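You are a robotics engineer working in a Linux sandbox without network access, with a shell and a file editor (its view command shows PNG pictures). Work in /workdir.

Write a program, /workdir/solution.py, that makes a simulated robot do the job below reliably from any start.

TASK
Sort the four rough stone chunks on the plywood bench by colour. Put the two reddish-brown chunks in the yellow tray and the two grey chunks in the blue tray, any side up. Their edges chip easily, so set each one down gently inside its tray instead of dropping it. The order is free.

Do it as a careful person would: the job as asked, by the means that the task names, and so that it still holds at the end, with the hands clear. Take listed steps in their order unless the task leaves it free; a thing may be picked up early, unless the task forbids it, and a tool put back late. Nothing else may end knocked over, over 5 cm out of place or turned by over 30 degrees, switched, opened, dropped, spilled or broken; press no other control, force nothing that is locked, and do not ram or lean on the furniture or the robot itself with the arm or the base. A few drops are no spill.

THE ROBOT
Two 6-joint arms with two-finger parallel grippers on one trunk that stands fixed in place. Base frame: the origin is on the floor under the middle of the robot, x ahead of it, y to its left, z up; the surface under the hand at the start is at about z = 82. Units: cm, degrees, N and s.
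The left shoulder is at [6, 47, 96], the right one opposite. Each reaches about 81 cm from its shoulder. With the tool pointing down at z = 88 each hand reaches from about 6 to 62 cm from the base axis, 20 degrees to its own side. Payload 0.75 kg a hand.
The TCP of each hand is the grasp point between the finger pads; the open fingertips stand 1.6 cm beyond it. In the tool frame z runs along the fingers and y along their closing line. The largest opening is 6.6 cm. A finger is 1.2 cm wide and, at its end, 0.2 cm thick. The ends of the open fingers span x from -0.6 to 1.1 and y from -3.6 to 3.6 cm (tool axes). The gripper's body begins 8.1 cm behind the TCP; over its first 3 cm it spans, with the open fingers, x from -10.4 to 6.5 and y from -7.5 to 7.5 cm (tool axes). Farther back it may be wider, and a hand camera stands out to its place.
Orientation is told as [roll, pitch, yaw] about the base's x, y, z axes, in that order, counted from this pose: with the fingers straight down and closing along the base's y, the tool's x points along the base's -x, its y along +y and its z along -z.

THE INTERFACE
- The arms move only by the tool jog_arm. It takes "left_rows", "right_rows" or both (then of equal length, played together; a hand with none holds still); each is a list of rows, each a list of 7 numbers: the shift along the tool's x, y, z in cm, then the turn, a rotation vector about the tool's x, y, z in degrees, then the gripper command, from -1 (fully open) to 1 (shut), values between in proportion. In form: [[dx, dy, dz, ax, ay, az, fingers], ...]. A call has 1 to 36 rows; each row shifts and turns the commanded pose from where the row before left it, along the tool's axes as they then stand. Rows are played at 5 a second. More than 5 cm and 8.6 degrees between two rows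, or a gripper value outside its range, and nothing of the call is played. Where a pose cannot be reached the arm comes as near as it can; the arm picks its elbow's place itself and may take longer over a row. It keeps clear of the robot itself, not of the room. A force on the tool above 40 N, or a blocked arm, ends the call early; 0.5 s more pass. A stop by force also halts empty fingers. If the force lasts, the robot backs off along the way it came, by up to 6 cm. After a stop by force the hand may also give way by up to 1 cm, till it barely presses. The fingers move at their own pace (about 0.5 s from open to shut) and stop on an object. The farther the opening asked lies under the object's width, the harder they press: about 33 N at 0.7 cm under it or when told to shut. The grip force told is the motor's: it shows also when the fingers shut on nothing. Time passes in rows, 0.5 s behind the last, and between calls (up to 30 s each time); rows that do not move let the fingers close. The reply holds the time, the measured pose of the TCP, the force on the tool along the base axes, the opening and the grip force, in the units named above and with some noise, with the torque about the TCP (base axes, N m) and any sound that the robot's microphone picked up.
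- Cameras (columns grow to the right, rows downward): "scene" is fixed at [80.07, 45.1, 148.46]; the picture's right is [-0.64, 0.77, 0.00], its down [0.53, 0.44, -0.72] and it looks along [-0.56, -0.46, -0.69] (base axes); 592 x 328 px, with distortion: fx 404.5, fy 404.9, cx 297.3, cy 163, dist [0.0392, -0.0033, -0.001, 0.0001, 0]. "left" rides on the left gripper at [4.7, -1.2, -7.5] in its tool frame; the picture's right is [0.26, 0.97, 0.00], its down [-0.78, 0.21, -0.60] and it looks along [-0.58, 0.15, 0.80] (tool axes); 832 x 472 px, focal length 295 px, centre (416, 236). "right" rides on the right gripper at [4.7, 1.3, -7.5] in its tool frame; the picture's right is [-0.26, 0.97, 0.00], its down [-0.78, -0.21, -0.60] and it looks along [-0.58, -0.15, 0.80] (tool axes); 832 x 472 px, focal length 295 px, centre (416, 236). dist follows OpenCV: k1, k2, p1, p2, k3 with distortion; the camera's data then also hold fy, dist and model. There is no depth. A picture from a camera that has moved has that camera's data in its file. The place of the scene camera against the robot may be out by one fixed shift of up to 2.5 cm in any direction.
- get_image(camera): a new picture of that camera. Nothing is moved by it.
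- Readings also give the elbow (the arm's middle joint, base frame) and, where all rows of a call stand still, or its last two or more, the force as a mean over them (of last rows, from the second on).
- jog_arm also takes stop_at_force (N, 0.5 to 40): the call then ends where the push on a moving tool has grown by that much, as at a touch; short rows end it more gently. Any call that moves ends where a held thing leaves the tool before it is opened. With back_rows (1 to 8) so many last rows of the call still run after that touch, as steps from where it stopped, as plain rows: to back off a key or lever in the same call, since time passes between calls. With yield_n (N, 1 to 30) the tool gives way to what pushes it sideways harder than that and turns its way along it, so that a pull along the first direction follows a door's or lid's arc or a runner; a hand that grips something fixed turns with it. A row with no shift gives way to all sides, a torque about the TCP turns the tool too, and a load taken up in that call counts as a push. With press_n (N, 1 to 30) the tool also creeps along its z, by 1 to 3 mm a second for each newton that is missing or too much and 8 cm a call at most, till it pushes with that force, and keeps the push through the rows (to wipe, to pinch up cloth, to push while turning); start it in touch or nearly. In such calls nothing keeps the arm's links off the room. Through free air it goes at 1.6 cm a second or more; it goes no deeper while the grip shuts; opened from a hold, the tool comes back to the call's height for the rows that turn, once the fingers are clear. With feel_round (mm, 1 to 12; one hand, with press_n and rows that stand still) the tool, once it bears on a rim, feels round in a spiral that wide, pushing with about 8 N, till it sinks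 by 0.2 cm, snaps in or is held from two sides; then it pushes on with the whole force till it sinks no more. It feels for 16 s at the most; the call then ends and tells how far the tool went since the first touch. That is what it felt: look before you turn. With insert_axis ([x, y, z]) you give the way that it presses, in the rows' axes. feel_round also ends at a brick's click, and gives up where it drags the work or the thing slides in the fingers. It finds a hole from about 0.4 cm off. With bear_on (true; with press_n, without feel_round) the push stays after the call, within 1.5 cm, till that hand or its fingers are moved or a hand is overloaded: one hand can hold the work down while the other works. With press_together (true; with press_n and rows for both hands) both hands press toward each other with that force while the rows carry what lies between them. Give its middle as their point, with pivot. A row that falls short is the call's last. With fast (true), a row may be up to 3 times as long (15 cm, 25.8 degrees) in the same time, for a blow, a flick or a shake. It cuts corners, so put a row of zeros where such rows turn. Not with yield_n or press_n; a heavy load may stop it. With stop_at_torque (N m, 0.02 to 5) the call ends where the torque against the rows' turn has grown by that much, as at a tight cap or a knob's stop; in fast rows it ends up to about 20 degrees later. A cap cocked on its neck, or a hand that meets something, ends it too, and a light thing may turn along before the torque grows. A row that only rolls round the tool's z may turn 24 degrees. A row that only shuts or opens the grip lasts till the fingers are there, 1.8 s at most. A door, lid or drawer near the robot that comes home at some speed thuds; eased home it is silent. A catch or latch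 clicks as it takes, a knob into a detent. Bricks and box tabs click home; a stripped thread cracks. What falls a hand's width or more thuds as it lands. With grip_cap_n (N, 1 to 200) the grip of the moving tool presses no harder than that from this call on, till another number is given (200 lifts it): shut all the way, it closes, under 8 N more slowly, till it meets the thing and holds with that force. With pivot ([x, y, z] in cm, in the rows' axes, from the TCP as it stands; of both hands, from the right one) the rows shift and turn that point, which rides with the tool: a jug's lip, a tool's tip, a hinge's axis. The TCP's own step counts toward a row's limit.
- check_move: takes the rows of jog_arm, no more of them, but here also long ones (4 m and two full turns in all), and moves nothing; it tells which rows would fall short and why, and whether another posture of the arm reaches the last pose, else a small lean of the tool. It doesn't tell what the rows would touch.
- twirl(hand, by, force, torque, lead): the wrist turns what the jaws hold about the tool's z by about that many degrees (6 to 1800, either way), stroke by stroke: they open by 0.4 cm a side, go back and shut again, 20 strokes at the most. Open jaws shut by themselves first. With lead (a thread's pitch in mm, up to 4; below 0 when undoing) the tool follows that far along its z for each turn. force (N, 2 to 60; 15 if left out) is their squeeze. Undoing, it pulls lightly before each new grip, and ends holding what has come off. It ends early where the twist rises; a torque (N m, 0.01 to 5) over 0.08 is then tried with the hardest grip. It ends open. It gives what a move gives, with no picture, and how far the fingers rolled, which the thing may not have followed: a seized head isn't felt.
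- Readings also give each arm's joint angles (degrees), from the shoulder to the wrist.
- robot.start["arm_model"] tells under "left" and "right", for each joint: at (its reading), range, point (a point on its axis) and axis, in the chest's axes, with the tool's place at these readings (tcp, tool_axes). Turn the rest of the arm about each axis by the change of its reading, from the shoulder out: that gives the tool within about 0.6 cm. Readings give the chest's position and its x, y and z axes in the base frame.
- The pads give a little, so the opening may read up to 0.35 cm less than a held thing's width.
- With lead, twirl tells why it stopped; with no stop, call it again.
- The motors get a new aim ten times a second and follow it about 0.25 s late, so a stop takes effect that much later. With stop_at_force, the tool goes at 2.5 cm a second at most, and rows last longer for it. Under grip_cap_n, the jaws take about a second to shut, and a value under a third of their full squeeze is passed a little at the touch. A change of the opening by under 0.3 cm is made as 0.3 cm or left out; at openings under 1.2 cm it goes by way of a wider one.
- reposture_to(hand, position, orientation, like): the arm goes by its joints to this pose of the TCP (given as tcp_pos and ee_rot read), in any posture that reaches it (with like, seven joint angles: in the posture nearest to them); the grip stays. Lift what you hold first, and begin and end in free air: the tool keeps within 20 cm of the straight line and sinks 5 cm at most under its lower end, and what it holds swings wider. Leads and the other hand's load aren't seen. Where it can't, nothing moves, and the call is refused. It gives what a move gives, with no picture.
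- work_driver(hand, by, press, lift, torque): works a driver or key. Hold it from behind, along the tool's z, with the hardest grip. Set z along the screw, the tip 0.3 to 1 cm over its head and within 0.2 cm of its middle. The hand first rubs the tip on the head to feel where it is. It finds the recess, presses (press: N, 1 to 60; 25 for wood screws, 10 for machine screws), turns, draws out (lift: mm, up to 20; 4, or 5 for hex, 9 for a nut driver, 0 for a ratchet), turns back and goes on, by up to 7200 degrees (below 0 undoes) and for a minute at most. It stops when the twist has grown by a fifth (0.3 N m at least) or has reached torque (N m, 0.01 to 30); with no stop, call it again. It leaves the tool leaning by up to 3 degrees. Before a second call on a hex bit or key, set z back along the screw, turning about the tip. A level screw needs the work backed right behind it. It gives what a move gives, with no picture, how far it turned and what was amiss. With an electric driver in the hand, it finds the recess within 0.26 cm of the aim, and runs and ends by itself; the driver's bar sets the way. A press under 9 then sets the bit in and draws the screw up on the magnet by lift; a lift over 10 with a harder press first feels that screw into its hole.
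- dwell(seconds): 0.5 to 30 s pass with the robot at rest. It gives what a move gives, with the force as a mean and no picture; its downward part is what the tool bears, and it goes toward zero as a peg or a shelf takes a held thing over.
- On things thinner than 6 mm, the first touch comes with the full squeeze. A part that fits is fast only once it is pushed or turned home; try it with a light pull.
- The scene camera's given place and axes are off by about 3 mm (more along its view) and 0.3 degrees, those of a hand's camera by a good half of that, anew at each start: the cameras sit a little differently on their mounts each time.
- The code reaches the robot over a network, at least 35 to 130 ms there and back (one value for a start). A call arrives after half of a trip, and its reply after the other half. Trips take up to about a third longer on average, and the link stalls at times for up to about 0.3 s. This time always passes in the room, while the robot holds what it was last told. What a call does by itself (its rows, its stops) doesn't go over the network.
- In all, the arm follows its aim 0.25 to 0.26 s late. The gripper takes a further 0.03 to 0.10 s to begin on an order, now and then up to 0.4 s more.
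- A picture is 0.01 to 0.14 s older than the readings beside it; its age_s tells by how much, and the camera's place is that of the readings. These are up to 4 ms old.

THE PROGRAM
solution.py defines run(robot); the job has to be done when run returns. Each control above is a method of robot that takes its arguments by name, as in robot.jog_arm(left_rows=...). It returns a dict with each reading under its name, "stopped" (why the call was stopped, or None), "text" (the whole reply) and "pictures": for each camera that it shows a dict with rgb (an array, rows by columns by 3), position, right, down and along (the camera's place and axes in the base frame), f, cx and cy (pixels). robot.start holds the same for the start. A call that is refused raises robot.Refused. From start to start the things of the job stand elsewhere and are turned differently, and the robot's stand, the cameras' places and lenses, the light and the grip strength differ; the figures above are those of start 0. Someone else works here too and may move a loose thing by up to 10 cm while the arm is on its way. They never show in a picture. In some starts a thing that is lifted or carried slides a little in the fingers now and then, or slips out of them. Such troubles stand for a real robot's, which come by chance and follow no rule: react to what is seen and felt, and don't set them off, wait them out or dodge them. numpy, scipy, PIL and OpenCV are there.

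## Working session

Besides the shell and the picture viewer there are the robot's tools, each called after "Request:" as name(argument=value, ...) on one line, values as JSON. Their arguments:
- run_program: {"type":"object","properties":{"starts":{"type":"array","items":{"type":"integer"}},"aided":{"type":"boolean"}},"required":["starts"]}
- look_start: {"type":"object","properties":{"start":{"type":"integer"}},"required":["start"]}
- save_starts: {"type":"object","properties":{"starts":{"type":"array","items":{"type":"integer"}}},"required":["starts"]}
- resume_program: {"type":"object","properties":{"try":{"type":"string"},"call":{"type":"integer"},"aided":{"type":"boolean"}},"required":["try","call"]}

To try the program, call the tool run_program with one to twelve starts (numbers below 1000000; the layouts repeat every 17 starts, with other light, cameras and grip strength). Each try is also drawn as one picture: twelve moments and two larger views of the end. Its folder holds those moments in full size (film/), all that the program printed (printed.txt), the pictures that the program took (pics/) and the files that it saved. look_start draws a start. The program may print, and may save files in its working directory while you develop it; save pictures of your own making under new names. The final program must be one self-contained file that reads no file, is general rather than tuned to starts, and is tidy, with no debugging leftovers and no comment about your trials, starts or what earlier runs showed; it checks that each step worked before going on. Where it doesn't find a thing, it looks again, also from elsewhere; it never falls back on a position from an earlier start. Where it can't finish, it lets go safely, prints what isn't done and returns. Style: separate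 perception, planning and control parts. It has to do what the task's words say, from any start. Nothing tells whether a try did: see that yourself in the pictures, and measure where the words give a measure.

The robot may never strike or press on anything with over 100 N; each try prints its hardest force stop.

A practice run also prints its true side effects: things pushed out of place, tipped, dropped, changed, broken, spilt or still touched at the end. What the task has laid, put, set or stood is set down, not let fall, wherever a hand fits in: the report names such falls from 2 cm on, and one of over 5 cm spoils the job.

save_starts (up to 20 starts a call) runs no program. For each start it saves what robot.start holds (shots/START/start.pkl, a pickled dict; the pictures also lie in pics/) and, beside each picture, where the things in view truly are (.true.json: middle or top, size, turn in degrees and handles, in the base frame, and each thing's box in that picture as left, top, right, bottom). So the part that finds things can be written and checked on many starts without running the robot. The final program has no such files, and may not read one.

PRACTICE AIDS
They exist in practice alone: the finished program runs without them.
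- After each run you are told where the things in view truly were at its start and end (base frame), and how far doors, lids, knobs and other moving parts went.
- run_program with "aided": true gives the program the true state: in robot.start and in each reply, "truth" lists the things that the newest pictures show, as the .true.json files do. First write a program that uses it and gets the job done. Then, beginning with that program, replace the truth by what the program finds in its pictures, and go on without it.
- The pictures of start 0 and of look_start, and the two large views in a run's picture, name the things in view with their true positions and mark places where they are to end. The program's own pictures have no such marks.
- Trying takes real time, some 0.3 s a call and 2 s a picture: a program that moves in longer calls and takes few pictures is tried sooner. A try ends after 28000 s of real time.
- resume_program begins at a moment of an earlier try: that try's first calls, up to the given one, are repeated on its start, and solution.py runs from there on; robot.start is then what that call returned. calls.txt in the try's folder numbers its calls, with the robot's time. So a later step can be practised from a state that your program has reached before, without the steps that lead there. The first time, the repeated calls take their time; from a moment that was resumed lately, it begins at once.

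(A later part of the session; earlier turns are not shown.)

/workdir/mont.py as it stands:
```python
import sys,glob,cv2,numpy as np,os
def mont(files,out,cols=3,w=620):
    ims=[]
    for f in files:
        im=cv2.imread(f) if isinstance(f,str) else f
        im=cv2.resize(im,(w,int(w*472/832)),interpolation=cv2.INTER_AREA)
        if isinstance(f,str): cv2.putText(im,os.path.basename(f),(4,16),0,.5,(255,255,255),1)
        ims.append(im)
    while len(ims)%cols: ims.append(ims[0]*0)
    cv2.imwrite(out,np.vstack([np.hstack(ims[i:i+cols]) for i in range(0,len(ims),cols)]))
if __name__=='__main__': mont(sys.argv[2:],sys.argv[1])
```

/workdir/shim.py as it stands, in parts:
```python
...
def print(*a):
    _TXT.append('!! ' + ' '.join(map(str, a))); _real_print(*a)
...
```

View /workdir/m2.png

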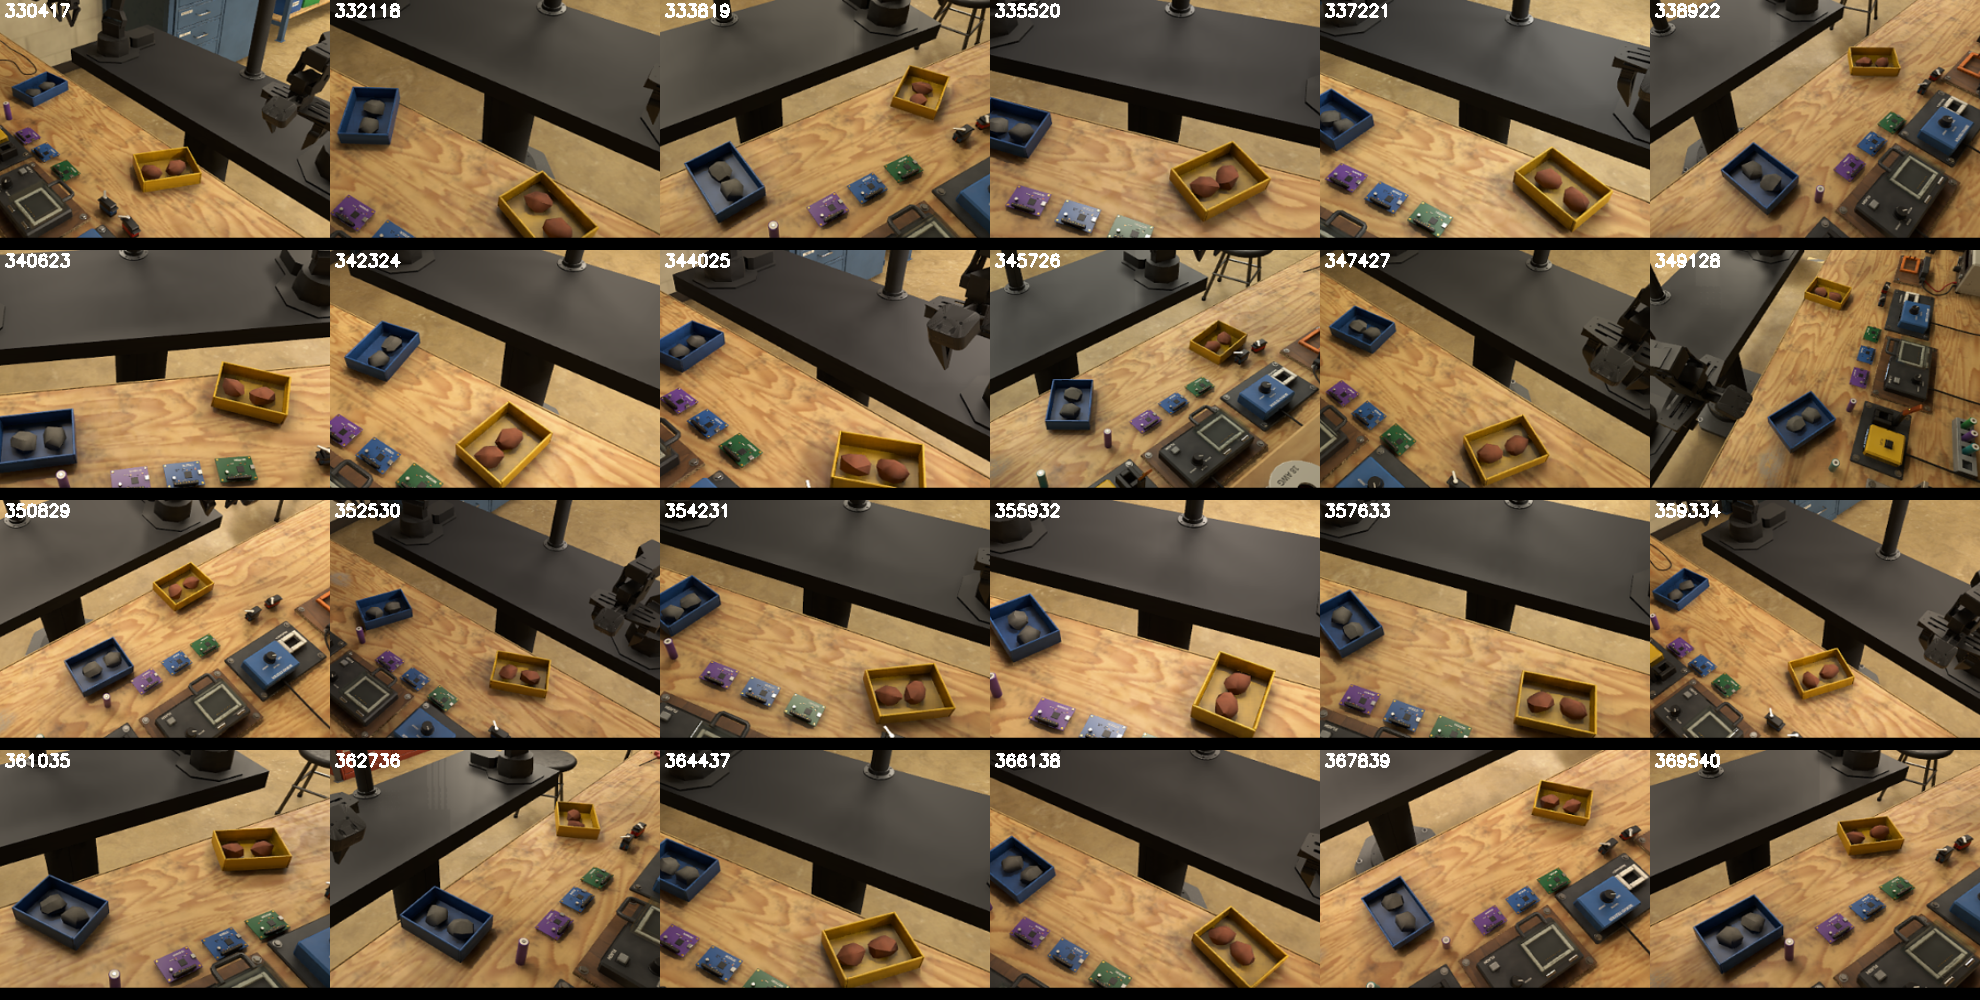

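```bash
cd /workdir && d=runs/055_start369540/pics && python mont.py m1.png $d/168_left.png $d/194_left.png $d/230_left.png $d/234_left.png && cmp solution.py final_v8.py && cmp solution.py runs/055_start369540/solution.py && echo "solution.py is the tested file" && grep -nE "open\(|pickle|truth|\.json|imread|imwrite|trace|TODO|debug" solution.py; python - <<'E'
import ast,re
src=open('/workdir/solution.py').read(); t=ast.parse(src)
names=[n.name for n in ast.walk(t) if isinstance(n,(ast.FunctionDef,ast.ClassDef))]+[x.id for n in t.body if isinstance(n,ast.Assign) for x in n.targets if isinstance(x,ast.Name)]
names+=[a.asname or a.name for n in t.body if isinstance(n,(ast.Import,ast.ImportFrom)) for a in n.names]
print('unused:',[n for n in names if len(re.findall(r'\b'+re.escape(n)+r'\b',src))<2 and not n.startswith('__')])
E
grep -l slipped runs/054_*/printed.txt runs/055_*/printed.txt
```

```text
solution.py is the tested file
unused: ['run']
runs/054_start337221/printed.txt
runs/054_start338922/printed.txt
runs/054_start342324/printed.txt
runs/054_start344025/printed.txt
runs/055_start359334/printed.txt
runs/055_start366138/printed.txt
runs/055_start369540/printed.txt
```

View /workdir/m1.png

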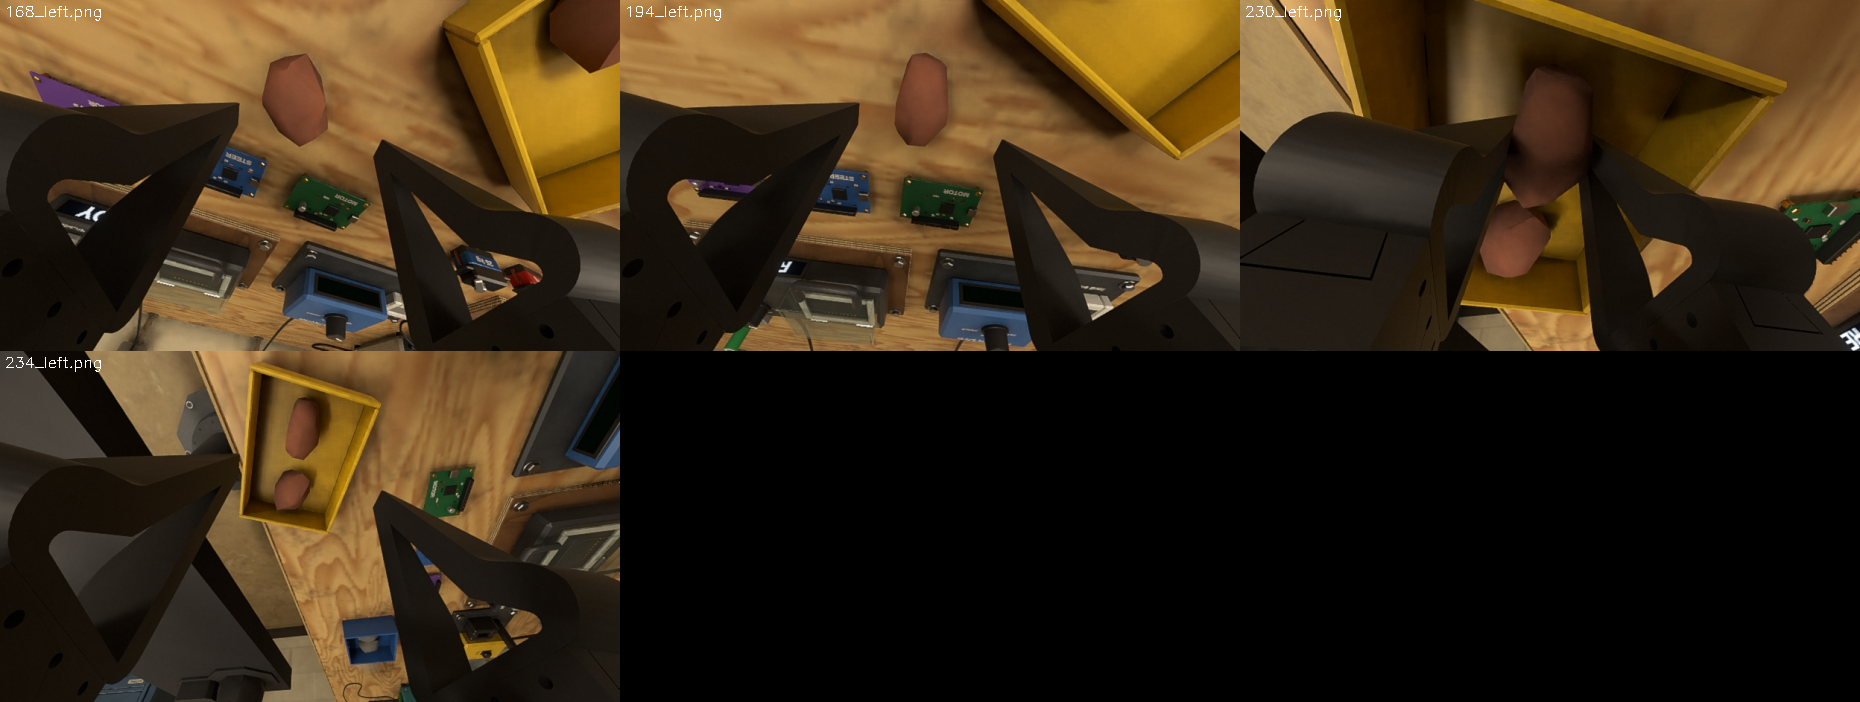

